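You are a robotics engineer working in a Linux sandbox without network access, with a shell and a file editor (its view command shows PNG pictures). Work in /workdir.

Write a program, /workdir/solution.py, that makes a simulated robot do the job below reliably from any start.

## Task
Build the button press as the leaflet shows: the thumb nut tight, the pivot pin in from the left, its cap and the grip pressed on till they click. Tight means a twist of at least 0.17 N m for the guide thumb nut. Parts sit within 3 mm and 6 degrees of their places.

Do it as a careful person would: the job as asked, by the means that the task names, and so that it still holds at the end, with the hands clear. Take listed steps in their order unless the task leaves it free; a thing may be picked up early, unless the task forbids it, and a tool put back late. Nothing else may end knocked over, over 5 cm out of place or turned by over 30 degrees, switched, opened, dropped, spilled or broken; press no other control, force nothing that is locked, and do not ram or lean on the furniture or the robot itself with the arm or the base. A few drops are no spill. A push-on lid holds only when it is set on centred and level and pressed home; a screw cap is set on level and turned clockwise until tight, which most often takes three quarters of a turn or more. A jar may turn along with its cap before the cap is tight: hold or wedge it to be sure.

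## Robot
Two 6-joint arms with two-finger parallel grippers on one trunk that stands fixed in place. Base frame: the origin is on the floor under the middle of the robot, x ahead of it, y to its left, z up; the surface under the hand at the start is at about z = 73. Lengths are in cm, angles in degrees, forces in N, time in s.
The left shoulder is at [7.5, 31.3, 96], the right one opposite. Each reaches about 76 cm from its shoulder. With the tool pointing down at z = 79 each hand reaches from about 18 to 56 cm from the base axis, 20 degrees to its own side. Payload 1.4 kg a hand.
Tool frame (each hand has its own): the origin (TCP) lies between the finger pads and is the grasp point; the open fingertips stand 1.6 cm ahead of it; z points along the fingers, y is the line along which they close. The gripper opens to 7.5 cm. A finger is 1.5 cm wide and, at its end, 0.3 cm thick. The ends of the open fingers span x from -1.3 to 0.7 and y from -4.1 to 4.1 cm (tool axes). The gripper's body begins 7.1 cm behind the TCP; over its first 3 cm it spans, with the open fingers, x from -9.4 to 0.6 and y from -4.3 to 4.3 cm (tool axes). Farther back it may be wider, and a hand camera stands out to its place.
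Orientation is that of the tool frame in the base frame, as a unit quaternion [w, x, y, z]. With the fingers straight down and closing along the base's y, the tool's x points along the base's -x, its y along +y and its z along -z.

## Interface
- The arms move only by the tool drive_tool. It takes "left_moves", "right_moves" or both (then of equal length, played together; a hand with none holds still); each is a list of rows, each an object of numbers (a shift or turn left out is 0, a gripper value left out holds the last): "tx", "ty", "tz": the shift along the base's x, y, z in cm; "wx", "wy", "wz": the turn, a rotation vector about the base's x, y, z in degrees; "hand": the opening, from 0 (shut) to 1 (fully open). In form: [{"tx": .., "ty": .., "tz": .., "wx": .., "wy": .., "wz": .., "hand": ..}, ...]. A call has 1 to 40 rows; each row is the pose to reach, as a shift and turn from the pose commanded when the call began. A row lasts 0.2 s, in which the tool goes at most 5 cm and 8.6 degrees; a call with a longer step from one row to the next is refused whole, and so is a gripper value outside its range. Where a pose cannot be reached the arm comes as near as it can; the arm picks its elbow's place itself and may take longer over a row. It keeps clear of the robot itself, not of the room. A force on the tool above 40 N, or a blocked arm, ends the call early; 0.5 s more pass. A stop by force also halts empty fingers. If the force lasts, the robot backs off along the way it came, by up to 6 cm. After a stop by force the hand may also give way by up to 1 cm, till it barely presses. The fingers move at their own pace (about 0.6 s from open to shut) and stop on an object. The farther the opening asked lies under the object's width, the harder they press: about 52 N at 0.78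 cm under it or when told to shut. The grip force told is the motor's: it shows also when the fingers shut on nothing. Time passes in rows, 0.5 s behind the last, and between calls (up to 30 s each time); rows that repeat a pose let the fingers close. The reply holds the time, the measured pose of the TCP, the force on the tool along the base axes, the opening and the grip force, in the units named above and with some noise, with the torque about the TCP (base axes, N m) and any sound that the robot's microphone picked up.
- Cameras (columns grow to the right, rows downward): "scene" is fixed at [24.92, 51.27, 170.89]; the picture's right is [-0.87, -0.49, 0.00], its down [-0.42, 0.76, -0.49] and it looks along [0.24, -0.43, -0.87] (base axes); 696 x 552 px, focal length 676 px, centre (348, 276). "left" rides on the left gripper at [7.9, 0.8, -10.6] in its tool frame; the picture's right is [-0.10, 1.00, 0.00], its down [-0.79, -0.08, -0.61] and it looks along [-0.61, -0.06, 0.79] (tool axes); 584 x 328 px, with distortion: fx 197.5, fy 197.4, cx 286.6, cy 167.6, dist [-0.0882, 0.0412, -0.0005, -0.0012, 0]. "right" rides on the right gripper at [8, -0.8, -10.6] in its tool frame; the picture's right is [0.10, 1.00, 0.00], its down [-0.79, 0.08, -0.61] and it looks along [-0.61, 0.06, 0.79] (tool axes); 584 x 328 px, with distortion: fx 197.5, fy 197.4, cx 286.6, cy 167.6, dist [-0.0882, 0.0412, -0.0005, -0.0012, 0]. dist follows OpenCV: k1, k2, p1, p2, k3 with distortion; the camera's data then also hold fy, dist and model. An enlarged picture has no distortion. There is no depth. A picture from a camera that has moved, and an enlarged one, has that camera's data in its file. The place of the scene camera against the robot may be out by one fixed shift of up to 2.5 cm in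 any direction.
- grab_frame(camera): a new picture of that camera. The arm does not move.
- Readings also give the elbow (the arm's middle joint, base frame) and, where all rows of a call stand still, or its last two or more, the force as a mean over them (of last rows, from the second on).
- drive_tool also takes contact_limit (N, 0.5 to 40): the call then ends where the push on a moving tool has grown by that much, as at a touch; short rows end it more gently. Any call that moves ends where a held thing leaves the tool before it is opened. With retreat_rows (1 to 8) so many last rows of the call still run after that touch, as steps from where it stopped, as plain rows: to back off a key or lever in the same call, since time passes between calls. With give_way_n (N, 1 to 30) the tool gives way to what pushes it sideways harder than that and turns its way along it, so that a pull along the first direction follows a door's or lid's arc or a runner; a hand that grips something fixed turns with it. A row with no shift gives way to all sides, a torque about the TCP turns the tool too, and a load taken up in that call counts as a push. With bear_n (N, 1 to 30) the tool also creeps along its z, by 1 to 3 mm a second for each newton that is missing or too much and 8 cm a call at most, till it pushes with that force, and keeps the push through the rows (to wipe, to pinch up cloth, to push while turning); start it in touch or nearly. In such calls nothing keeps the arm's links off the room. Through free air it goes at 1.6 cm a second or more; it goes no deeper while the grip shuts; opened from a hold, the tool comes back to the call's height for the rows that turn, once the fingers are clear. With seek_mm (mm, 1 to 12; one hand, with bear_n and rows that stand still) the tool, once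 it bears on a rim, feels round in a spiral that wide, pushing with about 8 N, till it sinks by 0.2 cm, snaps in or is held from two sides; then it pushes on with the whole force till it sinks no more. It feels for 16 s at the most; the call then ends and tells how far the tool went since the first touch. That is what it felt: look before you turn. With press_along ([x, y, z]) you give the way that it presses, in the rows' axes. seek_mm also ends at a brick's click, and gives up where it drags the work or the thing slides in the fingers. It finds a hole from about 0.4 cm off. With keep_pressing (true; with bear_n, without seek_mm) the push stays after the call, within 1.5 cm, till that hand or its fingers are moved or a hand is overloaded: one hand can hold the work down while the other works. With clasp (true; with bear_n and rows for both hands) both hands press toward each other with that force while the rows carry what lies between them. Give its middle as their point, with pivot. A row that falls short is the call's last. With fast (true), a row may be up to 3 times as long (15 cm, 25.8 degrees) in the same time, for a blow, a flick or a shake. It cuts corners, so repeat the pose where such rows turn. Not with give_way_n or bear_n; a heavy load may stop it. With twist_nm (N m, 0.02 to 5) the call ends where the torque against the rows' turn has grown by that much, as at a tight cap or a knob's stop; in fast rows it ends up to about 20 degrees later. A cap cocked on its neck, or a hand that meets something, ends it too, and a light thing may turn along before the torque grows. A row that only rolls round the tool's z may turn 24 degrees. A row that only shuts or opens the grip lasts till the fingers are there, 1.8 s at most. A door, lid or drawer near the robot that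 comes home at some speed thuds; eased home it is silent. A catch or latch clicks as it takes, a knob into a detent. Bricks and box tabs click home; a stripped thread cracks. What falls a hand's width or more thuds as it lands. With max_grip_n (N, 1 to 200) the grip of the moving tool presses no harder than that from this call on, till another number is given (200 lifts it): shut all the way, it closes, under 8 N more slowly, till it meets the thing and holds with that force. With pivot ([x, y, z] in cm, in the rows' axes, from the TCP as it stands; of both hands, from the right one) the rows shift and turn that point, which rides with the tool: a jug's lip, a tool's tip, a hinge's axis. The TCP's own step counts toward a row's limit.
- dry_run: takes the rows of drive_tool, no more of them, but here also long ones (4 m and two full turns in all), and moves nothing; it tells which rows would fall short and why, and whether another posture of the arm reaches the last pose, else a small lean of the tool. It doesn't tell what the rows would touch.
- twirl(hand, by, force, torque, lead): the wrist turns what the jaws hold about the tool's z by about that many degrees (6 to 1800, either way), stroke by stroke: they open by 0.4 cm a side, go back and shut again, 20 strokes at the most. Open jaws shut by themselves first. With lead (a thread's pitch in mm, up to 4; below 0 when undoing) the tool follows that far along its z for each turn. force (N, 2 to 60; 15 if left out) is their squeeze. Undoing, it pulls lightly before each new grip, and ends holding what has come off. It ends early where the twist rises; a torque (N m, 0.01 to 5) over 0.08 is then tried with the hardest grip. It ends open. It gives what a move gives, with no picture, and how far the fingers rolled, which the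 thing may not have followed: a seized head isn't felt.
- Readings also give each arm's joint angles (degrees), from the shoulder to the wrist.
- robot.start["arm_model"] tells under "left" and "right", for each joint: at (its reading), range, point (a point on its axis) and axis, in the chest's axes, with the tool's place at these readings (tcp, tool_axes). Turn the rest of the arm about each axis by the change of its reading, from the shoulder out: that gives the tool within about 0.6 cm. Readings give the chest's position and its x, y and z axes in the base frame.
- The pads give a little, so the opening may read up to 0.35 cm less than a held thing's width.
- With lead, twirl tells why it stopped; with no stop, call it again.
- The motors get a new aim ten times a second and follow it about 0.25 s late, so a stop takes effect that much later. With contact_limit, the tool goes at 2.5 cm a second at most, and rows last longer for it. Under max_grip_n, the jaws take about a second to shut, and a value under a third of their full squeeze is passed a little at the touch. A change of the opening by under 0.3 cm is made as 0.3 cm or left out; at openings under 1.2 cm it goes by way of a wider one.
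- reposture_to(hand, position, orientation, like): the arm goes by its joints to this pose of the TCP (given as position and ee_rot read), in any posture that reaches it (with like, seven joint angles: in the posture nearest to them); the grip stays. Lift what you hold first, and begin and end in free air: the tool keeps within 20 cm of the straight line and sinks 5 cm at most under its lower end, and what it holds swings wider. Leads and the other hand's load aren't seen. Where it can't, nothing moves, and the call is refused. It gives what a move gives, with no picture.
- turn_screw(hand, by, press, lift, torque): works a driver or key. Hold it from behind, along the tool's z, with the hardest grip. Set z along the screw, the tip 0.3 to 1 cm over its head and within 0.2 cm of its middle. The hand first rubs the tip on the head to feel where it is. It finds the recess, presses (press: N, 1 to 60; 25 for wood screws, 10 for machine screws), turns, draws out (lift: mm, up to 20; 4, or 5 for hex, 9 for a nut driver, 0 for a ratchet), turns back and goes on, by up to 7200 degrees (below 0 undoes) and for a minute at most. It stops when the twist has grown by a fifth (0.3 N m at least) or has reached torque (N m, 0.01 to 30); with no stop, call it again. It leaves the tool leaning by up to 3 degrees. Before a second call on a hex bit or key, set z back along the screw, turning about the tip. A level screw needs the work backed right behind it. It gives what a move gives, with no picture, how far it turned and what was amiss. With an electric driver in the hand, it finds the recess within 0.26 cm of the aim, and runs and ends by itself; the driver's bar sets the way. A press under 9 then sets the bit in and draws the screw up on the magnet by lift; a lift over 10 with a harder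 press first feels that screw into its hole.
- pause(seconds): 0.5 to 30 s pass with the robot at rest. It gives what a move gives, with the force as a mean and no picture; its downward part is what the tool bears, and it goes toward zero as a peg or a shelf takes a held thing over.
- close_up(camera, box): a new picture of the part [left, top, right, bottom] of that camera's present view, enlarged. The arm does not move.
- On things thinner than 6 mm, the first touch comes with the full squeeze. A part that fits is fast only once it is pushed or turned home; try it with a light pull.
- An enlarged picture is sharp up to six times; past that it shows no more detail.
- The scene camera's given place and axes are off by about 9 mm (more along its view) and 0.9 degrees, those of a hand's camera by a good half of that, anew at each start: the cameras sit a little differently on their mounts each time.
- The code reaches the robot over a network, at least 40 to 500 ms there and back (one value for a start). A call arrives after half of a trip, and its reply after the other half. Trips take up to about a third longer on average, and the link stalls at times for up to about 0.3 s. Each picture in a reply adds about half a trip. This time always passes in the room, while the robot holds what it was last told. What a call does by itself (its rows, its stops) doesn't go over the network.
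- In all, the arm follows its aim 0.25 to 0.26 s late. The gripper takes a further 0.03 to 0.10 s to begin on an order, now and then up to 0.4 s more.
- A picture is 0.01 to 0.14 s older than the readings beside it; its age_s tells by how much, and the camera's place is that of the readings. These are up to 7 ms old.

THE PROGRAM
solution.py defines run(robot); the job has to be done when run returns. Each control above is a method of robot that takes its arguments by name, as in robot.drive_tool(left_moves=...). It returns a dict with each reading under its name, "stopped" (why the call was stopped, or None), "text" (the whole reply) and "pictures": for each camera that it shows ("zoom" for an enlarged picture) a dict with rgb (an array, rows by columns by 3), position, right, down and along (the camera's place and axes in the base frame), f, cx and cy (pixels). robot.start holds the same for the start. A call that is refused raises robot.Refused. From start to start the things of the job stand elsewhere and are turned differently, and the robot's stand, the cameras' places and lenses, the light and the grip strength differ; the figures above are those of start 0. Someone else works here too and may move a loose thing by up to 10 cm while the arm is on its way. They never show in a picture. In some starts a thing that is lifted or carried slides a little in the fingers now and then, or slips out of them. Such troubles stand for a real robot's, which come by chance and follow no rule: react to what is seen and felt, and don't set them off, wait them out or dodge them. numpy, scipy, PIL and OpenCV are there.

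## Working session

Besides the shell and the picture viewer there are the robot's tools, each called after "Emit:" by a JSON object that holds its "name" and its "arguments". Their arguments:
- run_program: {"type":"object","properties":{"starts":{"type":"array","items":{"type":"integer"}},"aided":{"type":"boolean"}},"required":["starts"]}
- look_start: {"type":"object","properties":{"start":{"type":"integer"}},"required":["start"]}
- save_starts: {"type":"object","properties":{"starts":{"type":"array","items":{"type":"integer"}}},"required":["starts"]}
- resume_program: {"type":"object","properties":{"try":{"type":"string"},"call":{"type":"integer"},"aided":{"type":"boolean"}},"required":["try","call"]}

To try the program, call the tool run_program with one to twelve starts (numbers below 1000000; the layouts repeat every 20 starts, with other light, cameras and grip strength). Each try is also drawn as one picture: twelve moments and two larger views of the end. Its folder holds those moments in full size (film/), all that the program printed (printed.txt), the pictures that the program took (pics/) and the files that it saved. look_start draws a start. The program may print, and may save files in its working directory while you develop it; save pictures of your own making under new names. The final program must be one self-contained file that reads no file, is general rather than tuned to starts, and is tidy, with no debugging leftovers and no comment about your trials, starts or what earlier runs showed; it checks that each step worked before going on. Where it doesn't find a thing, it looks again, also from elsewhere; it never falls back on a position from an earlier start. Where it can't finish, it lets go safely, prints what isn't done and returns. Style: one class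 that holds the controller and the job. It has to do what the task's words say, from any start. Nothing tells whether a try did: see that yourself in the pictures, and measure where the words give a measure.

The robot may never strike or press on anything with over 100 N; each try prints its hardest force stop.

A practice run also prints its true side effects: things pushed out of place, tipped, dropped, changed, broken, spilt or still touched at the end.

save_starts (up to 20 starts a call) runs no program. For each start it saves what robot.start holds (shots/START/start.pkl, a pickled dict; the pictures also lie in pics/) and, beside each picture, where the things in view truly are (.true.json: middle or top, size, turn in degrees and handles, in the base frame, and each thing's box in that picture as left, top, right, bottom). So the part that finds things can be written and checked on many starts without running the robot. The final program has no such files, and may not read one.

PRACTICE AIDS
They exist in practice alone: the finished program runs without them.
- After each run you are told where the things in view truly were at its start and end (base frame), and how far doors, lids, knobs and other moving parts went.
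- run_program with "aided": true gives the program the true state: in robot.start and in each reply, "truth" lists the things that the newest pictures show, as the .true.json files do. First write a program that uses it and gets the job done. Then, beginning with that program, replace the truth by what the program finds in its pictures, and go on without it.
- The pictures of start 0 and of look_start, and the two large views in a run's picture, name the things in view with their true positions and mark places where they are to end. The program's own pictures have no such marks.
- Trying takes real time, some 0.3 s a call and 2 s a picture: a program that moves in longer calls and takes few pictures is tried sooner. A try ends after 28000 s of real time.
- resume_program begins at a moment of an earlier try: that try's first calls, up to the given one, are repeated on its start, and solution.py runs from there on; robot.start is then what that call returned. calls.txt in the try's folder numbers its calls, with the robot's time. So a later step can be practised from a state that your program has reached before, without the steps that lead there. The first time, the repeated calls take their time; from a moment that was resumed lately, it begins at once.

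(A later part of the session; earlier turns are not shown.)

```bash
cd /workdir; cat src/h_job.py
```

```text
    # ------------------------------------------------------------ the steps of the leaflet

    def leave(self, hand, seat):
        """Makes sure that the held part is at its seat, and leaves it there."""
        self.sight(hand, seat, self.off_seat(hand, seat)[2])
        if np.hypot(*self.off_seat(hand, seat)[:2]) > .5:
            raise Trouble(f'the {self.held[hand][0]} is beside its place')
        self.release(hand)

    def release(self, hand):
        name = self.held[hand][0]
        self.let_go(hand)
        self.seated[name] = inverse(self.frame()) @ self.work() @ PARTS[name].seat
        self.slide(hand, self.tool(hand) @ shift(0, 0, -2.5), .6)

    def insert(self, name):
        """Puts a part into its hole or over its stud."""
        hand, seat = self.fetch(name)
        self.approach(hand, seat, PARTS[name].depth)
        self.enter(hand, seat, PARTS[name].depth)
        if not self.lower(hand, seat, RELEASE.get(name, 0.), 4, twist=4 * (name == 'guide')):
            raise Trouble(f'the {name} sticks')
        self.leave(hand, seat)

    def put_spring(self, name):
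        hand, seat = self.fetch(name)
        self.approach(hand, seat, 0)
        for _ in range(4):
            self.align(hand, seat, .35, .07)
            self.stroke(hand, seat, [(rows, 0, 0, -.1, 0, 0, 0, 0, 0, -.7) for rows in (3, 2)])
            if np.hypot(*self.off_seat(hand, seat)[:2]) < .2:
                break
            self.slide(hand, self.over_seat(hand, seat, .5), .4, free=False)
        self.lower(hand, seat, 0, 1, 1.5)
        self.leave(hand, seat)

    def put_ram(self, name):
        """The ram passes through the spring, wherever that stands, and takes it along to the bush's bore."""
        hand, seat = self.fetch(name)
        self.focus_on('spring')
        self.approach(hand, seat, PARTS[name].depth)
        self.align(hand, seat, 10.2, .15)
        for _ in range(4):
            self.align(hand, seat, 9.5, .07)
            self.stroke(hand, seat, [(rows, 0, 0, 8.2, 0, 0, 0, 0, 0, 0) for rows in (4, 1)])
            seen, off = self.sight(hand, seat, 8.2), self.off_seat(hand, seat)
            if seen and off[2] < 8.6 and np.hypot(*off[:2]) < .45:
                break
            self.draw_back(hand, seat, 10.2)
            self.unsettle_focus(1)
            self.watch_seat(hand, seat, PARTS[name].depth, True)
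        else:
            raise Trouble('the ram does not go into the spring')
        self.draw_back(hand, seat, 7.8)
        self.focus_on(None)
        self.align(hand, seat, 7.2, .07)
        self.stroke(hand, seat, [(5, 0, 0, 5.5, 0, 0, 0, 0, 0, -1.5)])
        if not self.lower(hand, seat, .3, 4, 2):
            raise Trouble('the ram sticks')
        self.leave(hand, seat)

    def put_lever(self, name):
        """The lever dips into the fork with one edge first, and is laid down with its hole in line with the fork's."""
        hand, seat = self.fetch(name)
        self.approach(hand, seat, PARTS[name].depth)

        def dip(side, keys):
            return self.stroke(hand, seat, [(rows, side * x, 0, z, 0, side * lean, 0, side * push, 0, -press)
                                            for rows, x, z, lean, push, press in keys])

        for side in (1, -1) * 3:
            self.align(hand, seat, 2.9, .08)
            level = 2.15 - max(dip(side, [(3, -.25, 2.9, 12, 0, 0), (4, -.25, 2.15, 12, 0, 1), (1, -.25, 2.15, 12, 0, 1)])[2] - 2.25, 0)
            off = dip(side, [(2, -.25, level, 12, 0, 1.5), (4, 0, level - .1, 12, 1.2, 1.5), (5, 0, level - .4, 0, .6, 1), (2, 0, level - .5, 0, 0, 1)])
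            if off[2] < 2.1 and abs(off[0]) < .4 and self.lower(hand, seat, .6, 2, 1.):
                self.align(hand, seat, .25, .06)
                self.stroke(hand, seat, [(rows, 0, 0, -.1, 0, 0, 0, 0, 0, 0) for rows in (3, 2)])
                return self.leave(hand, seat)
            self.slide(hand, self.over_seat(hand, seat, 3.2), .4, free=False)
        raise Trouble('the lever does not go into the fork')

    def put_cap(self, name):
        """The left hand keeps the pin's head against the fork while the right one puts the cap on its end."""
        hand, seat = self.fetch(name)
        self.approach(hand, seat, PARTS[name].depth)
        self.align(hand, seat, 1.7, .1)
        across = self.frame()[:3, 0]
        self.brace('left', 'pin', across, 32)
        for _ in range(3):
            self.push('left', shift(.3 * across) @ self.tool('left'), PINCH, np.outer([2, 3.5, 3.5], across))
            backed = self.tool('left')
            self.enter(hand, seat, PARTS[name].depth)
            self.lower(hand, seat, .1)
            self.press(hand, -across, 'left', across, lambda force: force - 2, (12, 20, 27))
            if not self.snapped():
                self.sight(hand, seat, 0)
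            off = self.off_seat(hand, seat)
            if self.snapped() or max(np.hypot(*off[:2]), (backed - self.tool('left'))[:3, 3] @ across + off[2]) < .5:
                self.release(hand)
                return self.unhand('left')
            self.slide(hand, self.over_seat(hand, seat, 2), .4, free=False)
        raise Trouble('the cap does not go on the pin')

    def put_grip(self, name):
        """The rod gives way to the lightest touch, so the grip can't feel its way: it is aimed anew till it slides on."""
        hand, seat = self.fetch(name)
        mouth = PARTS[name].depth
        self.focus_on('lever')
        self.approach(hand, seat, mouth)
        for attempt in range(12):
            self.align(hand, seat, mouth + .35, .05)
            aim = self.random.normal(size=2) * .07 * (attempt > 1)
            height = self.stroke(hand, seat, [(rows, *aim, mouth - 1, 0, 0, 0, 0, 0, 0) for rows in (6, 2)])[2]
            if height < mouth - .45 and self.sight(hand, seat, height) and np.hypot(*self.off_seat(hand, seat)[:2]) < .5:
                self.lower(hand, seat, 0, 2)
            if self.off_seat(hand, seat)[2] < 1.5:
                return self.leave(hand, seat)
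            self.draw_back(hand, seat, mouth + .6)
            if attempt % 3 == 2:
                self.watch_seat(hand, seat, mouth, True)
        raise Trouble('the grip does not go on the rod')

    def unhand(self, hand):
        self.follow(hand, self.joints(hand)[None], free=False)
        self.set_gap(hand, self.gap[hand] + 1.4)
        self.slide(hand, self.tool(hand) @ shift(0, 0, -2.5), .6)

    def snap_cap(self):
        """Squeezes the pin's head and the cap in one hand. They barely fit, so one finger first leans on the head."""
        grasps = pose(tool_axes(*np.meshgrid([90, -90], np.arange(-60, 76, 5.))), PIVOT + .2 * X).reshape(-1, 4, 4) @ shift(-PINCH)
        hand, grasp = self.best_of({hand: self.grasp_worth(hand, grasps, FULL_GAP, ['pin', 'cap', 'arm']) for hand in SIDE}, grasps)
        side = -np.sign(grasp[0, 1])
        finger = shift(0, side * FULL_GAP / 2, FINGERTIP[2])
        start = grasp @ nudge(finger, np.array([0, .3 * side, -2.4, 10 * side, 0, 0])) @ inverse(finger)
        self.go_over(hand, start, FULL_GAP, 1.5)
        self.slide(hand, self.frame() @ start, .5)
        self.see_frame(self.look(hand, apply(self.frame(), PIVOT), 7))
        self.settle(hand, self.frame() @ start, finger[:3, 3], within=.12)
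        keys = [(4, .3, 1, 10, 0, 0), (3, -.2, 1, 10, 3, 0), (2, -.2, 1, 10, 3, 0), (5, -.2, .8, 0, 2.5, 0), (4, -.15, 0, 0, 1, 1.5)]
        self.trace(hand, self.frame() @ grasp @ finger, finger, [(rows, 0, side * out, -back, side * lean, 0, 0, 0, -side * push, ahead)
                                                                 for rows, out, back, lean, push, ahead in keys])
        if between(self.frame() @ grasp, self.tool(hand))[2] > -.8:
            self.follow(hand, self.joints(hand)[None], free=False)
            self.set_gap(hand, 0, max_grip_n=200)
            self.note(self.robot.pause(seconds=.5))
            self.set_gap(hand, FULL_GAP)
        self.slide(hand, self.tool(hand) @ shift(0, 0, -3), .5, free=False)
        return self.snapped()

    def snap_grip(self):
        """One hand pushes the grip along the rod while the other holds the base down, lest the frame tip."""
        back = -self.place_of('grip')[:3, 2]
        knob = self.seated['grip'] @ KNOB_GRASPS
        ends = []
        for hand in SIDE:
            pushes = self.grasp_worth(hand, knob, KNOB.width + 1.2, ['grip', 'arm'], back, 48)
            holds = self.grasp_worth(OTHER[hand], BASE_HOLDS @ shift(0, 0, -.5), 0, ['arm'], -Z, 42)
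            qs = self.reach(OTHER[hand], self.frame() @ BASE_HOLDS)[0]
            for i in np.argsort(-pushes)[:20]:
                boxes = self.arm_boxes(hand, self.reach(hand, self.frame() @ knob[i])[0])
                to_links = distance(arm_balls(OTHER[hand], qs), boxes).min(1) - LINK_RADIUS
                worth = holds * np.clip(np.minimum(self.room(OTHER[hand], qs, 0, boxes)[1], to_links) / 3, 0, 1)
                ends.append((pushes[i] + worth.max(), hand, knob[i], BASE_HOLDS[worth.argmax()]))
        _, hand, grasp, hold = max(ends, key=lambda end: end[0])
        helper = OTHER[hand]
        self.park(hand)
        self.go_over(helper, hold, 0, 2)
        self.slide(helper, self.frame() @ hold @ shift(0, 0, -.2), .5)
        self.push(helper, self.frame() @ hold, FINGERTIP, np.outer([1, 3, 3], -Z))
        self.go_over(hand, grasp, KNOB.width + 1.4, 2.5, False)
        self.close_on(hand, grasp, KNOB.width)
        self.press(hand, back, helper, -Z, lambda force: np.minimum(1.3 * force - 7, 29), (22, 27, 31, 35, 39, 43))
        self.unhand(hand)
        self.slide(helper, shift(0, 0, 2.5) @ self.tool(helper), .6)
        return self.snapped()

    def centre_lever(self):
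        """The lever has play in the fork; fingers that close on its ball from both sides set it straight."""
        grasps = PARTS['grip'].seat @ KNOB_GRASPS
        grasps, aside = grasps[np.abs(grasps[:, 0, 1]) > .99], 0.
        for attempt in range(5):
            self.see_seated('grip')
            off = apply(self.seated['grip'], middle_of('grip'))[0]
            if abs(off) < .14 + .03 * attempt:
                return
            aside -= off * .8 * (attempt > 0)
            worths = {hand: self.grasp_worth(hand, grasps, KNOB.width + 2.2, ['grip', 'arm']) for hand in SIDE}
            hand, grasp = self.best_of(worths, shift(aside * X) @ grasps)
            self.go_over(hand, grasp, KNOB.width + 2.2, 2.5)
            self.close_on(hand, grasp, KNOB.width, 15)
            self.unhand(hand)
        raise Trouble('the lever does not stay straight')

    def nut_strokes(self):
        """The hand, and its grasps on the nut from the start of a stroke to its end."""
        T, plans = self.frame() @ PARTS['nut'].seat @ shift(0, 0, .25), []
        for hand in SIDE:
            cost = self.costs(hand, 'nut', T, GRASPS['nut'], True)
            for count in range(4, 12):
                worst = np.max([np.roll(cost, -k, 1) for k in range(count + 1)], 0) + np.abs(TILTS)[:, None] / 90 - count / 6
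                tilt, spin = np.unravel_index(worst.argmin(), worst.shape)
                plans.append((worst.min(), hand, TILTS[tilt], spin * 10 - 180 + np.arange(2 * count, -1, -1) * 5.))
        cost, hand, tilt, spins = min(plans, key=lambda plan: plan[0])
        if not np.isfinite(cost):
            raise Trouble('there is no room to turn the nut')
        return hand, inverse(self.frame()) @ T @ grasp_poses(PARTS['nut'], np.full(len(spins), tilt), spins)

    def tighten_nut(self):
        """Turns the nut down stroke by stroke till it twice stands a twist well over the one asked for."""
        hand, grasps = self.nut_strokes()
        wide = PARTS['nut'].width + .8
        self.go_over(hand, grasps[-1], wide + .4, 2.5)
        self.slide(hand, self.frame() @ grasps[-1], .6)
        stops = 0
        for stroke in range(int(3600 / (5 * len(grasps)))):
            qs = self.reach(hand, self.frame() @ grasps)[0]
            back = forward(hand, self.aims_for(hand, np.r_[self.joints(hand)[None], qs[::-2], qs[:1]])[0])
            self.drive({hand: back}, {hand: np.r_[[wide] * (len(back) - 1), 0]}, max_grip_n=50 if stops else 25)
            if abs(self.gap[hand] - PARTS['nut'].width) > .45:
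                break
            done = self.follow(hand, qs[1:], free=False, twist_nm=FIRM_TWIST if stops else .15)
            early = np.linalg.norm(between(self.frame() @ grasps[-1], self.tool(hand))[3:]) > 2.5 * len(grasps) - 5
            stops = 0 if done else stops + (early or not stops)
            if stops > 2:
                break
            if stroke % 8 == 7:
                self.see_frame(self.look(hand, apply(self.frame(), STUD), 9))
        self.unhand(hand)
        return stops > 2

    def see_seated(self, name):
        """Looks at a part that was left at its seat and tells whether it sits well; one that is gone is forgotten."""
        part, marks = PARTS[name], apply(self.place_of(name), core_of(name))
        point = apply(self.place_of(name), np.array(part.hold) * [0, 0, 1])
        marks = np.r_[[point], marks[distance(marks, boxes_at(self.frame(), FRAME_BOXES)) > .1]]
        self.focus_on(name)
        sightings = 0
        for _ in range(4):
            hand = self.view_from_near(point, marks, [*self.seated])
            if not self.look_at_frame(hand, point, 15 if name == 'grip' else 9, 1.):
                self.check_frame()
                point = apply(self.place_of(name), np.array(part.hold) * [0, 0, 1])
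            elif self.see_focus(hand, point, 3.5 + .2 * size_of(name), 1.2):
                sightings += 1
                off = between(part.seat, self.seated[name])
                well = -.6 < off[2] < SEATED_BELOW.get(name, .3) and np.hypot(*off[:2]) < SEATED_WITHIN.get(name, .25)
                if well or sightings > 1:
                    break
        self.focus_on(None)
        if not sightings:
            self.forget(name)
            raise Lost(f'the {name} is not at its place')
        return well

    def to_do(self):
        return [name for name in STEPS if name not in self.fast]

    def clicked(self, name):
        return name in ('cap', 'grip') and name in self.seated and self.snapped()

    def do_step(self):
        """Puts the next part on, checks it and makes it fast."""
        name = self.to_do()[0]
        met = MEETS.get(name)
        if met and name not in self.seated and name in self.tried and not self.see_seated(met):
            self.fast.discard(met)
            return
        self.tried.add(name)
        if not (self.clicked(name) or name in self.seated and self.see_seated(name)):
            self.heard = ''
            dict(spring=self.put_spring, ram=self.put_ram, lever=self.put_lever, cap=self.put_cap,
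                 grip=self.put_grip).get(name, self.insert)(name)
            if not (self.clicked(name) or self.see_seated(name)):
                raise Trouble(f'the {name} does not sit well')
        fasten = dict(nut=self.tighten_nut, cap=self.snap_cap, grip=self.snap_grip).get(name)
        if fasten and not self.clicked(name) and not fasten():
            raise Trouble(f'the {name} is not fast')
        if met:
            self.seated[met] = PARTS[met].seat
        if name == 'grip':
            self.park_both()
            self.centre_lever()
            self.fast.discard('die')  # it only stands in its hole, so the snap may have jolted it
        self.fast.add(name)
        self.heard, self.failed = '', {hand: [] for hand in SIDE}

    def recover(self, trouble):
        print('Trying again, as', trouble)
        for hand in SIDE:
            self.failed[hand].append(self.tool(hand))
        self.free_hands()

    def free_hands(self):
        self.focus_on(None)
        for hand in SIDE:
            if hand in self.held and self.withdraw(hand):
                self.set_down(hand)
            elif self.gripping(hand):
                self.unhand(hand)

    def draw_back(self, hand, seat, height):
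        """Moves the held part along a seat's axis to that height."""
        way = (self.work() @ seat)[:3, 2] * (height - self.off_seat(hand, seat)[2])
        self.slide(hand, shift(way) @ self.tool(hand), .4, free=False)
        self.check_load(hand)

    def withdraw(self, hand):
        """Draws the held part out of its seat, if it is in it; one that will not come out is left there."""
        name = self.held[hand][0]
        part = PARTS[name]
        for attempt in range(4):
            off = self.off_seat(hand, part.seat)
            if np.hypot(*off[:2]) > 2.8 or not -1.5 < off[2] < part.depth + .7 * (not attempt):
                return True
            if attempt == 2:
                self.rock(hand, inverse(self.work()) @ self.load(hand), -4)
            self.draw_back(hand, part.seat, part.depth + 1)
        self.release(hand)
        return False

    def take_bearings(self):
        """Finds the frame and learns the arms' errors from it, which is void if it is moved meanwhile."""
        self.state, self.spread, self.frame_anchor = 0 * FIRST_DOUBT, np.diag(FIRST_DOUBT ** 2), None
        self.find_frame()
        self.see_surroundings()
        before = inverse(self.camera('scene')) @ self.frame()
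        for hand in sorted(SIDE, key=lambda hand: -SIDE[hand] * self.frame()[1, 3]):
            self.calibrate(hand)
            self.park_both()
        self.check_frame()
        if np.linalg.norm(between(self.camera('scene') @ before, self.frame())[[0, 1, 5]] * STANCE_CM) > 1.5:
            raise Trouble('the frame has been moved')

    def get_ready(self):
        """Finds the frame, what stands around and the parts."""
        self.fixtures = [box_of((TABLE_FRONT, 120), (-40, 25), (TABLE, TABLE + 24))]
        self.park_both()
        self.persist(self.take_bearings, remedy=self.park_both)
        self.see_surroundings()
        self.persist(self.survey)
        self.see_surroundings()

    def persist(self, task, *arguments, remedy=None):
        """Does a task, and after trouble frees the hands, looks around and tries again."""
        trouble = None
        for _ in range(6):
            try:
                if trouble:
                    self.recover(trouble)
                    (remedy or self.survey)()
                return task(*arguments)
            except Trouble as new:
                trouble = new
        raise trouble

    def assemble(self):
        """Does the steps in their order; the frame is brought home first, and again if someone moves it."""
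        stance = np.zeros(3)
        for _ in range(2 * len(STEPS)):
            if not self.to_do():
                break
            self.persist(self.survey)
            if np.linalg.norm(stance_gap(stance, stance_of(self.frame())) * STANCE_CM) > 5 and 'lever' not in self.seated:
                with suppress(Trouble):
                    self.bring_home()
                stance = stance_of(self.frame())
            self.persist(self.do_step)

    def build(self):
        try:
            self.get_ready()
            self.assemble()
        except Trouble as trouble:
            print('Stopped, as', trouble)
            with suppress(Trouble):
                self.free_hands()
        print('Not done: ' + ', '.join(self.to_do()) if self.to_do() else 'The press is built.')
        self.park_both()


def run(robot):
    PressBuilder(robot).build()
```

```bash
cd /workdir; cat src/f_parts.py
```

```text
    # ------------------------------------------------------------ planning grasps

    def costs(self, hand, name, T, grasps, seating, slack=0., skew=0):
        """For each grasp: the cost of taking the part at T or of leaving it there; infinite where it can't be done."""
        part, width = PARTS[name], width_of(name, grasps.reshape(-1, 4, 4)[0])
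        if seating:
            rises = [T @ shift(0, 0, RELEASE.get(name, 0.)), T @ shift(0, 0, part.depth + .5)]
        else:
            rises = shift(np.outer([0, LIFT.get(name, 1.5)], Z)) @ askew(name, T, skew)
        tools = np.array([rises[0] @ grasps, rises[1] @ grasps, rises[0] @ grasps @ shift(0, 0, -2 if seating else -4)])
        q, spare = self.reach(hand, tools)
        spare = spare.min(0) + 3 * slack
        cost = np.where(spare > (3 if seating else 5), 2 * np.clip(1 - spare / 16, 0, 1) ** 2 + np.abs(q[0, ..., 4]) / 300, np.inf)
        if not seating and not slack:
            roll = np.abs(tools[0, ..., 2, 1])
            cost += np.where(roll < .17, 20 * np.maximum(roll - .09, 0), np.inf)
        boxes, wide = self.obstacles(hand, [name, 'arm']), width + 1 if seating else opening(width, skew)
        for stage, gap in enumerate((wide, width, wide)):
            left = np.isfinite(cost)
            if left.any():
                share = self.room(hand, q[stage][left], gap, boxes)[0]
                cost[left] += np.where(share > -slack, 1.5 * (1 - np.minimum(share, 1)) ** 2, np.inf)
        left = np.isfinite(cost)
        mark = apply(rises[1], .3 * Z) if seating else apply(T, middle_of(name))
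        eyes = (tools[1 if seating else 2][left] @ self.mount(hand))[:, :3, 3]
        crossing = SIDE[hand] * (T[1, 3] - apply(tools[0][left], -WRIST_TO_TOOL)[:, 1])
        cost[left] += hidden(eyes, mark, moved(self.frame(), FRAME_SHAPE)['solids']) + seating * np.clip(crossing / 20, 0, 1)
        return cost + self.dislike(hand, tools[0])

    def dislike(self, hand, tools):
        """How much tool poses are like those in which this hand has failed at the present step."""
        return sum(np.clip(3 * (tools[..., :3, :3] * T[:3, :3]).sum((-1, -2)) - 7.5, 0, 1)
                   * (np.linalg.norm(tools[..., :3, 3] - T[:3, 3], axis=-1) < 8) for T in self.failed[hand])

    def options(self, hand, name, T, grasps, seating=False, skew=0):
        """The least cost of each kind of these grasps at T, and the grasp that has it."""
        cost = self.costs(hand, name, T, grasps, seating, skew=skew)
        best = np.arange(len(grasps)), cost.argmin(1)
        return cost[best], grasps[best]

    @staticmethod
    def liking(name):
        """What each kind of grasp costs by itself; the grip must not hide the rod from the hand's own camera."""
        tilts = np.repeat(TILTS, len(GRASPS[name]) // len(TILTS))
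        if name == 'grip':
            return np.clip((48 - np.abs(tilts - 37)) / 5, 0, 6)
        return np.abs(tilts - TILT.get(name, 25)) / 60

    def seating_costs(self, hand, name):
        return self.options(hand, name, self.frame() @ PARTS[name].seat, GRASPS[name], True)[0] + self.liking(name)

    def spots(self, name, rests, keep_off=()):
        """Free places on the table where a part may be set down in these ways, as its poses, and the room around them."""
        grid = np.array([(x, y, self.level()) for x in range(33, 62, 3) for y in range(-58, 41, 3)], float)
        boxes = self.obstacles('left', [name, 'arm'])[1:] + list(keep_off)
        rests = [pose(turn(2, heading(self.frame()[:3, 0]) + a)) @ rest for rest in rests
                 for a in ([0] if is_round(name, rest) else REST_TURNS.get(name, range(0, 360, 45)))]
        places = np.array([shift(grid) @ rest for rest in rests]).reshape(-1, 4, 4)
        points = apply(places, corners_of(PARTS[name].boxes))
        free = np.minimum(distance(points, boxes).min(1), 1 + points[..., 0].min(1) - TABLE_FRONT)
        return places[free > 3.5], free[free > 3.5]

    def plan(self, name, detour=DETOUR, keep_off=None):
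        """The first leg of the best way to a part's seat; with keep_off, only to a handy place outside those boxes."""
        hands = SEATED_BY.get(name, SIDE)
        seats = {hand: self.seating_costs(hand, name) if keep_off is None else self.liking(name) for hand in hands}
        if not np.isfinite(list(seats.values())).any():
            raise Trouble(f'no hand gets to the place of the {name}')
        takes = [(hand, GRASPS[name], 0, *self.options(hand, name, self.loose[name], GRASPS[name])) for hand in SIDE]
        legs = [Leg((cost + seats[hand]).min(), hand, grasps[(cost + seats[hand]).argmin()], 0, None)
                for hand, _, _, cost, grasps in takes if hand in hands and keep_off is None]
        best = min(legs, key=lambda leg: leg.cost, default=NO_LEG)
        ways = SAFE_RESTS[name][:1 if PARTS[name].spins else None]
        for rests in (ways[:1], ways):
            best = self.best_leg(name, best, detour, takes, seats, self.spots(name, rests, keep_off or ()), 10)
            if np.isfinite(best.cost):
                return best
        axes = GRASPS[name][:, 0, :3, 2]
        seats = {hand: np.minimum(seat, 3 + (seat + angle(axes[:, None], axes) / 25).min(1)) for hand, seat in seats.items()}
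        best = self.best_leg(name, best, 0, self.makeshifts(name), seats, self.spots(name, ways, keep_off or ()), None)
        if np.isfinite(best.cost):
            return best
        self.shove(name)
        raise Trouble(f'there was no way to take the {name}')

    def makeshifts(self, name):
        """The best ways to take a loose part when it may also be held crosswise, or turn between the fingers."""
        takes = []
        for hand, table, skew in product(SIDE, [GRASPS[name], *makeshift_tables(name)], range(-45, 46, 15)):
            width = width_of(name, table[0, 0])
            if abs(skew) < 55 - 7 * width:
                cost, grasps = self.options(hand, name, self.loose[name], table, skew=skew)
                takes.append((hand, table, skew, cost + abs(skew) * (1 + width) / 40, grasps))
        return sorted((take for take in takes if np.isfinite(take[3]).any()), key=lambda take: take[3].min())[:4]

    def best_leg(self, name, best, detour, takes, seats, spots, count):
        """The best leg so far, or a better one to one of the spots, from which the part can be taken on to its seat.

        A take is a hand, a table of grasps, a skew and its options; count is how many kinds of grasp are weighed."""
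        takes = [take for take in takes if np.isfinite(take[3]).any()]
        ends = [(hand, GRASPS[name], seat) for hand, seat in seats.items() if np.isfinite(seat).any()]
        starts = [(hand, table, cost) for hand, table, _, cost, _ in takes]
        if not starts or not ends:
            return best
        least = detour + sum(min(cost.min() for *_, cost in choices) for choices in (starts, ends))
        if best.cost < least + .7:
            return best
        places, free = (values[::1 + len(values) // 1500 // 2 * 2] for values in spots)
        ranks = sum(np.min([self.reach_hints(places, *choice, count) for choice in choices], 0) for choices in (starts, ends))
        ranks += nearest(places[:, :3, 3], [self.loose[name][:3, 3]]) / 60 - free / 9 + self.random.random(len(free))
        for tried, place in enumerate(places[np.argsort(ranks)][:40]):
            if best.cost < least + .7 + .1 * tried:
                break
            onward = min(self.best_grasp(name, place, *end, count)[0] for end in ends)
            for hand, table, skew, take, grasps in takes if np.isfinite(onward) else ():
                cost, kind, grasp = self.best_grasp(name, place, hand, table, take, count)
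                if detour + cost + onward < best.cost:
                    best = Leg(detour + cost + onward, hand, grasps[kind], skew, place @ grasp @ inverse(grasps[kind]))
        return best

    def best_grasp(self, name, place, hand, table, other_end, count):
        """The best grasp at a place on the table, given what each kind of grasp costs at the leg's other end."""
        kinds = np.argsort(other_end)[:np.isfinite(other_end).sum()][:count]
        cost, grasps = self.options(hand, name, place, table[kinds])
        best = (cost + other_end[kinds]).argmin()
        return cost[best] + other_end[kinds[best]], kinds[best], grasps[best]

    def reach_hints(self, places, hand, table, other_end, count):
        """A quick guess, by reach alone, of the cost of the best grasp at each place."""
        hints = np.full(len(places), 99.)
        for kind in np.argsort(other_end)[:np.isfinite(other_end).sum()][:count]:
            grasps = table[kind, ::2]
            closing, pointing = (places[:, 2, :3] @ grasps[:, :3, axis].T for axis in (1, 2))
            i, j = np.nonzero((np.abs(closing) < .2) & (pointing < -.62))
            spare = self.reach(hand, places[i] @ grasps[j])[1]
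            np.minimum.at(hints, i, other_end[kind] + np.clip(2 - spare / 10, 0, 9) ** 2)
        return hints

    # ------------------------------------------------------------ taking a part

    def see_loose(self, name, T, view, reach, rises=(0,)):
        """A loose part's pose as a view shows it within reach of T, or None."""
        middle, upright, view = middle_of(name), is_round(name, T), self.covered(view, name)
        guesses = [shift(0, 0, rise) @ swung(T, middle, a) for a in ((0,) if upright or reach < 1 else (0, -8, 8)) for rise in rises]
        match = search(PARTS[name].shape, guesses, view, reach, level_trust(T, 1, .01 if upright else 8), middle, True, tries=3 + len(guesses))
        return match.pose if self.worth(name, match, view) > .33 else None

    def see_held(self, hand, camera=None):
        """Corrects the estimates from a view of the held part; tells whether it is seen, or None if it is out of sight."""
        name, camera = self.held[hand][0], camera or hand
        part, T = PARTS[name], self.load(hand)
        ends = apply(T, [(0, 0, 0), np.array(part.hold) + Z])
        view = self.covered(self.look(camera, ends.mean(0), 1.8 + np.linalg.norm(ends[1] - ends[0]) / 2), name)
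        shown = len(outline(part.shape, T, view))
        if shown < 35:
            return None
        pinch, closing, best = apply(T, np.array(part.hold) + .7 * Z), self.tool(hand)[:3, 1], None
        for turns, cm, degrees, enough in (([0], .2, 2.5, .3), ([0, -7, 7, -15, 15, -25, 25], .5, 4, .4)):
            trust = np.linalg.inv(self.slip(hand, cm, degrees) + np.diag([.1, .1, .1, .3, .3, .3]) ** 2)
            guesses = pose(rotation(np.outer(turns, closing)), pinch) @ shift(-pinch) @ T
            match = search(part.shape, guesses, view, 2.5 * cm, trust, part.hold, tries=3 + len(turns))
            doubt = .08 + .005 * np.linalg.norm(between(T, match.pose)[3:])
            if match.count > .6 * shown and match.score > max(enough, best.score + doubt if best else 0):
                best = match
            if match.score > .42:
                break
        for _ in range(2 if best else 0):
            if self.learn_part(view, best, lambda state: self.load(hand, state), name):
                return True
            if best.score < .42 or camera != hand and shown < .55 * len(outline(part.shape, T, dict(view, cover=NOTHING))):
                break
            self.unsettle_load(hand, .5, 10)
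        return False

    def clear_of(self, hand, q):
        """Parks the other arm if it is near that posture of this one."""
        if self.room(hand, q, FULL_GAP, self.arm_boxes(OTHER[hand]))[1] < 3.5:
            self.park(OTHER[hand])

    def take(self, hand, name, grasp, skew=0):
        """Takes a loose part; returns False if it is not where it was thought to be."""
        place, width = self.loose[name], width_of(name, grasp)
        gap = opening(width, skew)
        q = self.reach(hand, askew(name, place, skew) @ grasp @ shift(0, 0, -4))[0]
        self.clear_of(hand, q)
        self.travel(hand, q, gap)
        for back, reach, rises in ((1.8, 2., (0, -.5, .5)), (0, .6, (0,))):
            view = self.look(hand, apply(place, middle_of(name)), 1.5 + back / 2 + size_of(name) / 2)
            seen = self.see_loose(name, place, view, reach, rises)
            if seen is None and back and self.shows(view, name):
                self.doubt(name)
                return False
            place = place if seen is None else seen
            self.loose[name] = levelled(self.loose[name], place)
            T = askew(name, place, skew) @ grasp
            if self.reach(hand, T)[1] < -3:
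                return False
            self.slide(hand, T @ shift(0, 0, -back), 1.)
            self.settle(hand, T @ shift(0, 0, -back), (0, 0, 1), within=.25 if back else .12, tries=3)
        self.set_gap(hand, 0, max_grip_n=SQUEEZE.get(name, 200))
        if not -.45 < self.gap[hand] - width < .25 + abs(skew) / 15:
            self.set_gap(hand, gap)
            self.slide(hand, self.tool(hand) @ shift(0, 0, -3), .8)
            self.forget(name)
            return False
        del self.loose[name]
        self.note_load(hand, name, askew(name, place, skew * (self.gap[hand] < width + .25)))
        self.slide(hand, shift(0, 0, LIFT.get(name, 1.5) + .5) @ self.tool(hand), .6, free=False)
        self.check_load(hand)
        self.see_held(hand)
        return True

    def fitting(self, hand, T, seating):
        """The pose T, turned about the part's axis so that it suits the present grasp; None if no turn does."""
        name = self.held[hand][0]
        spins = pose(turn(2, np.arange(-180, 180, 5.) if PARTS[name].spins is None else [0]))
        cost = self.costs(hand, name, T, spins @ inverse(self.in_hand(hand)), seating, .7)
        return T @ spins[cost.argmin()] if np.isfinite(cost.min()) else None

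    def carry(self, hand, T):
        """Takes the held part to a pose in free air."""
        q = self.reach(hand, T @ inverse(self.in_hand(hand)))[0]
        self.clear_of(hand, q)
        self.travel(hand, q)
        self.check_load(hand)
        self.unsettle_load(hand, .06, .7)

    def let_go(self, hand):
        """Takes the load off the arm and opens the fingers; returns where the part is left."""
        self.check_load(hand)
        T = self.load(hand)
        del self.held[hand]
        self.follow(hand, self.joints(hand)[None], free=False)
        self.set_gap(hand, self.gap[hand] + 1.35)
        return T

    def set_down(self, hand, place=None, keep_off=()):
        """Sets the held part down at a place on the table, or else at the nearest free one."""
        name = self.held[hand][0]
        places = self.spots(name, SAFE_RESTS[name], keep_off)[0]
        near = self.place_of(name) if place is None else place
        safest = np.abs(places[:, 2, 2] - SAFE_RESTS[name][0][2, 2]) < .1
        places = places[np.argsort(np.linalg.norm(places[:, :3, 3] - near[:3, 3], axis=1) - 25 * safest)][:300]
        fits = (self.fitting(hand, T, False) for T in ([] if place is None else [place]) + list(places))
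< truncated lines 245-317 >
...e[1:][free < min(free[0], part.width / 2) / 3] = -1
        share = np.minimum.accumulate(np.minimum(share, 1))[1:]
        ease = np.minimum(free, 6) / 2 - np.abs(np.linalg.norm((path - arm_base(hand))[:, :2], axis=1) - 36) / 3
        worth = np.where((share > -.5) & (ease > ease[0] - .3)[:, None], ease[:, None] + 1.5 * share, -np.inf)[2:]
        length, best = np.unravel_index(worth.argmax(), worth.shape)
        return worth.max(), hand, tools[[0, 1, 3 + length], best]

    def shove(self, name):
        """Pushes a part that can't be taken where it lies toward free room, with the fingers shut."""
        plans = (self.shoving(hand, name, way) for hand in SIDE for way in turn(2, np.arange(0, 360, 15))[..., 0])
        worth, hand, tools = max(plans, key=lambda plan: plan[0])
        T, q, seen = self.loose[name], self.reach(hand, tools[0])[0], None
        if np.isfinite(worth):
            self.clear_of(hand, q)
            self.travel(hand, q, 0)
            view = self.look(hand, apply(T, middle_of(name)), 2.5 + size_of(name) / 2)
            seen = self.see_loose(name, T, view, 1.5) if self.shows(view, name) else T
        if seen is None:
            return self.doubt(name)
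        for tool in shift(apply(seen, PARTS[name].hold) - apply(T, PARTS[name].hold)) @ tools:
            if not self.slide(hand, tool, .5, free=False, contact_limit=15):
                break
        self.slide(hand, shift(0, 0, 3) @ self.tool(hand), .8)
        self.forget(name)

    def fetch(self, name):
        """Gets a part into a hand that can seat it; returns the hand and the seat, turned to suit the grasp."""
        if name in self.seated:
            return self.retake(name)
        detour = DETOUR
        for _ in range(8):
            if name not in self.loose:
                self.survey()
            if PARTS[name].spins and self.loose[name][2, 2] < .9:
                self.tumble(name)
                continue
            _, hand, grasp, skew, place = self.plan(name, detour)
            if not self.take(hand, name, grasp, skew):
                self.failed[hand].append(self.tool(hand))
                self.survey()
                continue
            seat = self.fitting(hand, self.frame() @ PARTS[name].seat, True) if place is None else None
            if seat is not None:
                return hand, inverse(self.frame()) @ seat
            self.set_down(hand, place)
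            detour *= 2
        raise Trouble(f'the {name} could not be taken')

    def retake(self, name):
        """Draws a part that is amiss at its seat out again; returns the hand and the seat."""
        part, plans = PARTS[name], []
        for hand in SEATED_BY.get(name, SIDE):
            cost, grasps = self.options(hand, name, self.place_of(name), GRASPS[name], True)
            cost += self.liking(name)
            plans.append((cost.min(), hand, self.seated[name] @ grasps[cost.argmin()]))
        cost, hand, grasp = min(plans, key=lambda plan: plan[0])
        if not np.isfinite(cost):
            raise Trouble(f'there is no way to take the {name} again')
        self.go_over(hand, grasp, part.width + 1.4, 2.5)
        self.close_on(hand, grasp, part.width, SQUEEZE.get(name, 200))
        self.note_load(hand, name, self.frame() @ self.seated.pop(name))
        if not self.withdraw(hand):
            raise Trouble(f'the {name} does not come out')
        return hand, part.seat

    # ------------------------------------------------------------ bringing a part to its seat

    def over_seat(self, hand, seat, height):
        """The tool pose that has the held part that high over a seat (given in the frame's axes)."""
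        return self.work() @ seat @ shift(0, 0, height) @ inverse(self.in_hand(hand))

    def off_seat(self, hand, seat):
        """The held part's shift and turn from a seat, in the seat's axes."""
        return between(self.work() @ seat, self.load(hand))

    def sight(self, hand, seat, height):
        """Looks at the frame, the held part and the part in focus with each hand's camera that has them in view.

        Tells whether all that should be seen was seen."""
        self.check_load(hand)
        point = apply(self.work() @ seat, (0, 0, height))
        radius = 7 + 5 * (self.held[hand][0] == 'lever') + max(distance(point, boxes_at(self.frame(), FRAME_BOXES)) - 2, 0)
        frames, parts, bases = [], [], []
        for camera in (hand, OTHER[hand]):
            ray = apply(inverse(self.camera(camera)), point)
            if camera == hand or np.abs(ray[:2]).max() < .8 * ray[2] < 30:
                frames.append(self.look_at_frame(camera, point, radius))
                if frames[-1] or camera == hand:
                    parts.append(self.see_held(hand, camera))
                if frames[-1] and self.focus:
                    bases.append(self.see_focus(camera, point, 4.5))
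        if not any(frames):
            raise Lost('the frame is not where it was')
        return all(any(seen) or False not in seen for seen in (parts, bases))

    def approach(self, hand, seat, height):
        """Carries the held part over its seat and has the other hand watch."""
        self.carry(hand, self.work() @ seat @ shift(0, 0, height + 1))
        self.watch_seat(hand, seat, height)

    def watch_seat(self, hand, seat, height, anew=False):
        rises = [.2, .6, 1.1, .8 + PARTS[self.held[hand][0]].hold[2] / 2] + [-1] * bool(self.focus)
        marks = apply(self.work() @ seat, np.outer(np.add(height, rises), Z))
        self.watch(hand, self.reach(hand, self.over_seat(hand, seat, 0))[0], marks[1], marks, anew)

    def align(self, hand, seat, height, within):
        """Brings the held part over a seat by sight."""
        name, misses = self.held[hand][0], 0
        for look in range(5):
            before = self.off_seat(hand, seat)
            if not self.sight(hand, seat, height):
                misses += 1
                if misses > 2 or self.gripping(OTHER[hand]):
                    raise Trouble(f'the {name} or its place is not seen')
                self.watch_seat(hand, seat, height, True)
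                continue
            off, T = self.off_seat(hand, seat), self.over_seat(hand, seat, height)
            if self.reach(hand, T)[1] < -1:
                raise Trouble(f'the {hand} hand cannot reach the place of the {name}')
            far = np.linalg.norm(off[:3] - height * Z) > .5 or np.linalg.norm(off[3:]) > 3
            if far:
                self.slide(hand, T, .5)
            self.settle(hand, T, self.in_hand(hand)[:3, 3], (self.work() @ seat)[:3, 2], within)
            if np.linalg.norm(off[:3] - before[:3]) < .25 and (look or not far):
                return

    def stroke(self, hand, seat, keys):
        """Traces keys from a seat with the held part, which may touch something; returns how far off the seat it ends."""
        self.trace(hand, self.work() @ seat, self.in_hand(hand), keys)
        self.check_load(hand)
        self.unsettle_load(hand, .04, .7)
        self.unsettle_focus(.5)
        return self.off_seat(hand, seat)

    def leanings(self, hand, seat, height):
        """Directions across the seat in which there is room to lean the held part, the surest first."""
        name = self.held[hand][0]
        ahead = heading(inverse(self.in_hand(hand))[:3, 2])
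        ways = turn(2, ahead + np.array([90, -90, 180, 135, -135, 0]))[..., 0]
        leans = np.c_[0 * ways + height * Z, np.cross(Z, ways) * ENTRY[name][1]]
        q, spare = self.reach(hand, nudge(self.work() @ seat, leans) @ inverse(self.in_hand(hand)))
        share = np.minimum(self.room(hand, q, self.gap[hand], self.obstacles(hand))[0], spare / 4)
        return ways[np.argsort(-np.minimum(share, .3), kind='stable')[:max(2, (share > 0).sum())]]

    def lean_in(self, hand, seat, mouth, way):
        """Leaning, the held part dips into its seat's mouth, is pushed against the wall and comes upright."""
        back, lean = ENTRY[self.held[hand][0]]
        self.stroke(hand, seat, [np.r_[rows, (mouth + height) * Z - way * back * behind, np.cross(Z, way) * lean * share, way * push - press * Z]
                                 for rows, behind, height, share, push, press in [
                                     (3, 1, .5, 1, 0, 0), (4, 1, 0, 1, 0, 3), (1, 1, 0, 1, 0, 4), (4, 0, -.1, 1, 1.8, 4),
                                     (1, 0, -.1, 1, 1.8, 4), (6, 0, -.1, -.2, 1, 4), (2, 0, -.2, 0, 0, 3)]])

    def rub_in(self, hand, seat, mouth, reach):
        """The held part is rubbed over its seat's mouth in all directions, and drops in as it passes."""
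        ways = turn(2, self.random.uniform(0, 360) + 160 * np.arange(9))[:, :2, 0]
        keys = [np.r_[rows, out * way, mouth - .1, 0, 0, 0, .4 * way, -2] for way in ways for rows, out in ((1, 0), (3, reach))]
        middle = 2, 0, 0, mouth - .1, 0, 0, 0, 0, 0, -2
        self.stroke(hand, seat, [middle, *keys[1:], middle])

    def rock(self, hand, seat, newtons=4., twist=0.):
        """Wobbles the held part about its leading end while it is pushed along its seat's axis."""
        height = self.off_seat(hand, seat)[2] - .1
        keys = [np.r_[1, 0, 0, height, 2.5 * np.cos(a), 2.5 * np.sin(a), twist * np.sin(a / 2), 0, 0, -newtons]
                for a in np.arange(12) * np.pi / 3]
        return self.stroke(hand, seat, keys + [np.r_[2, 0, 0, height, 0, 0, 0, 0, 0, -newtons]])

    def enter(self, hand, seat, mouth, tries=9):
        """Feels the held part into its seat's mouth: upright at first, and leaning if that fails."""
        name = self.held[hand][0]
        deep = mouth - ENTERED.get(name, .4)
        for attempt in range(tries):
            self.align(hand, seat, mouth + .3, .06)
            if attempt % 3 == 2:
                ways = self.leanings(hand, seat, mouth)
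                self.lean_in(hand, seat, mouth, ways[attempt // 3 % len(ways)])
            else:
                self.rub_in(hand, seat, mouth, .3 + .12 * (attempt % 3))
            off = self.off_seat(hand, seat)
            for least in (-.2, .1, .2):
                if deep < off[2] < mouth - least and np.hypot(*off[:2]) < .6:
                    off = self.rock(hand, seat, twist=3 * (name == 'guide'))
            if off[2] <= deep and np.hypot(*off[:2]) < .45:
                return
            self.slide(hand, self.over_seat(hand, seat @ shift(off[:3] * [1, 1, 0]), mouth + .7), .4, free=False)
            if attempt % 3 == 2 and not self.gripping(OTHER[hand]):
                self.watch_seat(hand, seat, mouth, True)
        raise Trouble(f'the {name} does not go in')

    def lower(self, hand, seat, height, tries=3, newtons=3., twist=0.):
        """Pushes the held part along its seat's axis by stages, rocking it where it sticks; tells whether it got to the height."""
        off, stuck = self.off_seat(hand, seat), 0
        while off[2] > height + .15 and stuck < tries:
            before, goal = off[2], max(height, off[2] - .9)
            off = self.stroke(hand, seat, [np.r_[rows, off[:2] * .5, goal, 0, 0, 0, 0, 0, -newtons] for rows in (3, 1)])
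            if off[2] > max(goal + .15, before - .3):
                stuck += 1
                off = self.rock(hand, seat, newtons + stuck, twist) if stuck < tries else off
        return off[2] < height + .3

    # ------------------------------------------------------------ pressing a part home with both hands

    def strength(self, hand, q, way):
        """The force with which a hand can push that way before its aim leads it too far."""
        lead = give(hand, q, PINCH, 30 * way)
        return 30 * MOST_LEAD / np.abs(lead).max() if self.spare_angle(hand, q + lead) > -1 else 0.

    def grasp_worth(self, hand, grasps, gap, without, way=None, enough=20):
        """For tool poses in the frame's axes: how well the hand gets there and pushes that way; 0 where it can't."""
        q, spare = self.reach(hand, np.array([self.frame() @ grasps @ shift(0, 0, -back) for back in (0, 2.5)]))
        able, worth = np.flatnonzero((spare.min(0) > 3) & (np.abs(q[0, :, 4]) < 72)), np.zeros(len(grasps))
        for i, room in zip(able, self.room(hand, q[:, able], gap, self.obstacles(hand, without))[0].min(0) if len(able) else ()):
            if room > -.1:
                force = enough if way is None else min(self.strength(hand, q[0, i], way), enough)
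                worth[i] = force + 6 * min(room, 1) + min(spare[:, i].min(), 12) / 4 + self.random.random()
        return worth * .9 ** self.dislike(hand, self.frame() @ grasps)

    @staticmethod
    def best_of(worths, grasps):
        hand = max(worths, key=lambda hand: worths[hand].max())
        if worths[hand].max() < 12:
            raise Trouble('no hand can take hold of the press')
        return hand, grasps[worths[hand].argmax()]

    def go_over(self, hand, grasp, gap, back, alone=True):
        """Brings a hand to back cm short of a tool pose in the frame's axes, and looks at the frame from there."""
        q = self.reach(hand, self.frame() @ grasp @ shift(0, 0, -back))[0]
        if alone:
            self.clear_of(hand, q)
        self.travel(hand, q, gap)
        if not self.look_at_frame(hand, apply(self.frame() @ grasp, PINCH), 10, .5):
            self.check_frame()

    def close_on(self, hand, grasp, width, squeeze=200):
        self.slide(hand, self.frame() @ grasp, .7)
        self.settle(hand, self.frame() @ grasp, PINCH, within=.1)
        self.set_gap(hand, 0, max_grip_n=squeeze)
        if abs(self.gap[hand] - width) > .5:
            raise Trouble(f'the {hand} hand did not get hold')

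    def brace(self, hand, name, way, enough):
        """Closes a hand on a seated part, in a posture from which it can push that way."""
        part = PARTS[name]
        grasps = part.seat @ GRASPS[name].reshape(-1, 4, 4)
        grasp = self.best_of({hand: self.grasp_worth(hand, grasps, part.width + 1.2, [name], way, enough)}, grasps)[1]
        self.go_over(hand, grasp, part.width + 1.4, 2.5, False)
        self.close_on(hand, grasp, part.width)

    def press(self, hand, way, helper, counter, share, levels):
        """One hand pushes ever harder, and the other with a share of that the counter way, till it snaps."""
        starts = {arm: self.tool(arm) for arm in SIDE}
        most = self.strength(helper, self.joints(helper), counter)
        for level in levels:
            forces = level * np.array([.2, .45, .7, .9, 1, 1, 1, .75, .5, .25, 0, 0])
            holds = np.clip(share(np.maximum(forces, np.roll(forces, -1) * (forces > 0))), 0, most)
            self.drive({hand: self.pushing(hand, starts[hand], PINCH, np.outer(forces, way)),
                        helper: self.pushing(helper, starts[helper], PINCH, np.outer(holds, counter))})
            if self.snapped() or max(np.linalg.norm((self.tool(arm) - starts[arm])[:3, 3]) for arm in SIDE) > 2.5:
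                break

    def snapped(self):
        return 'snap' in self.heard or 'click' in self.heard
```

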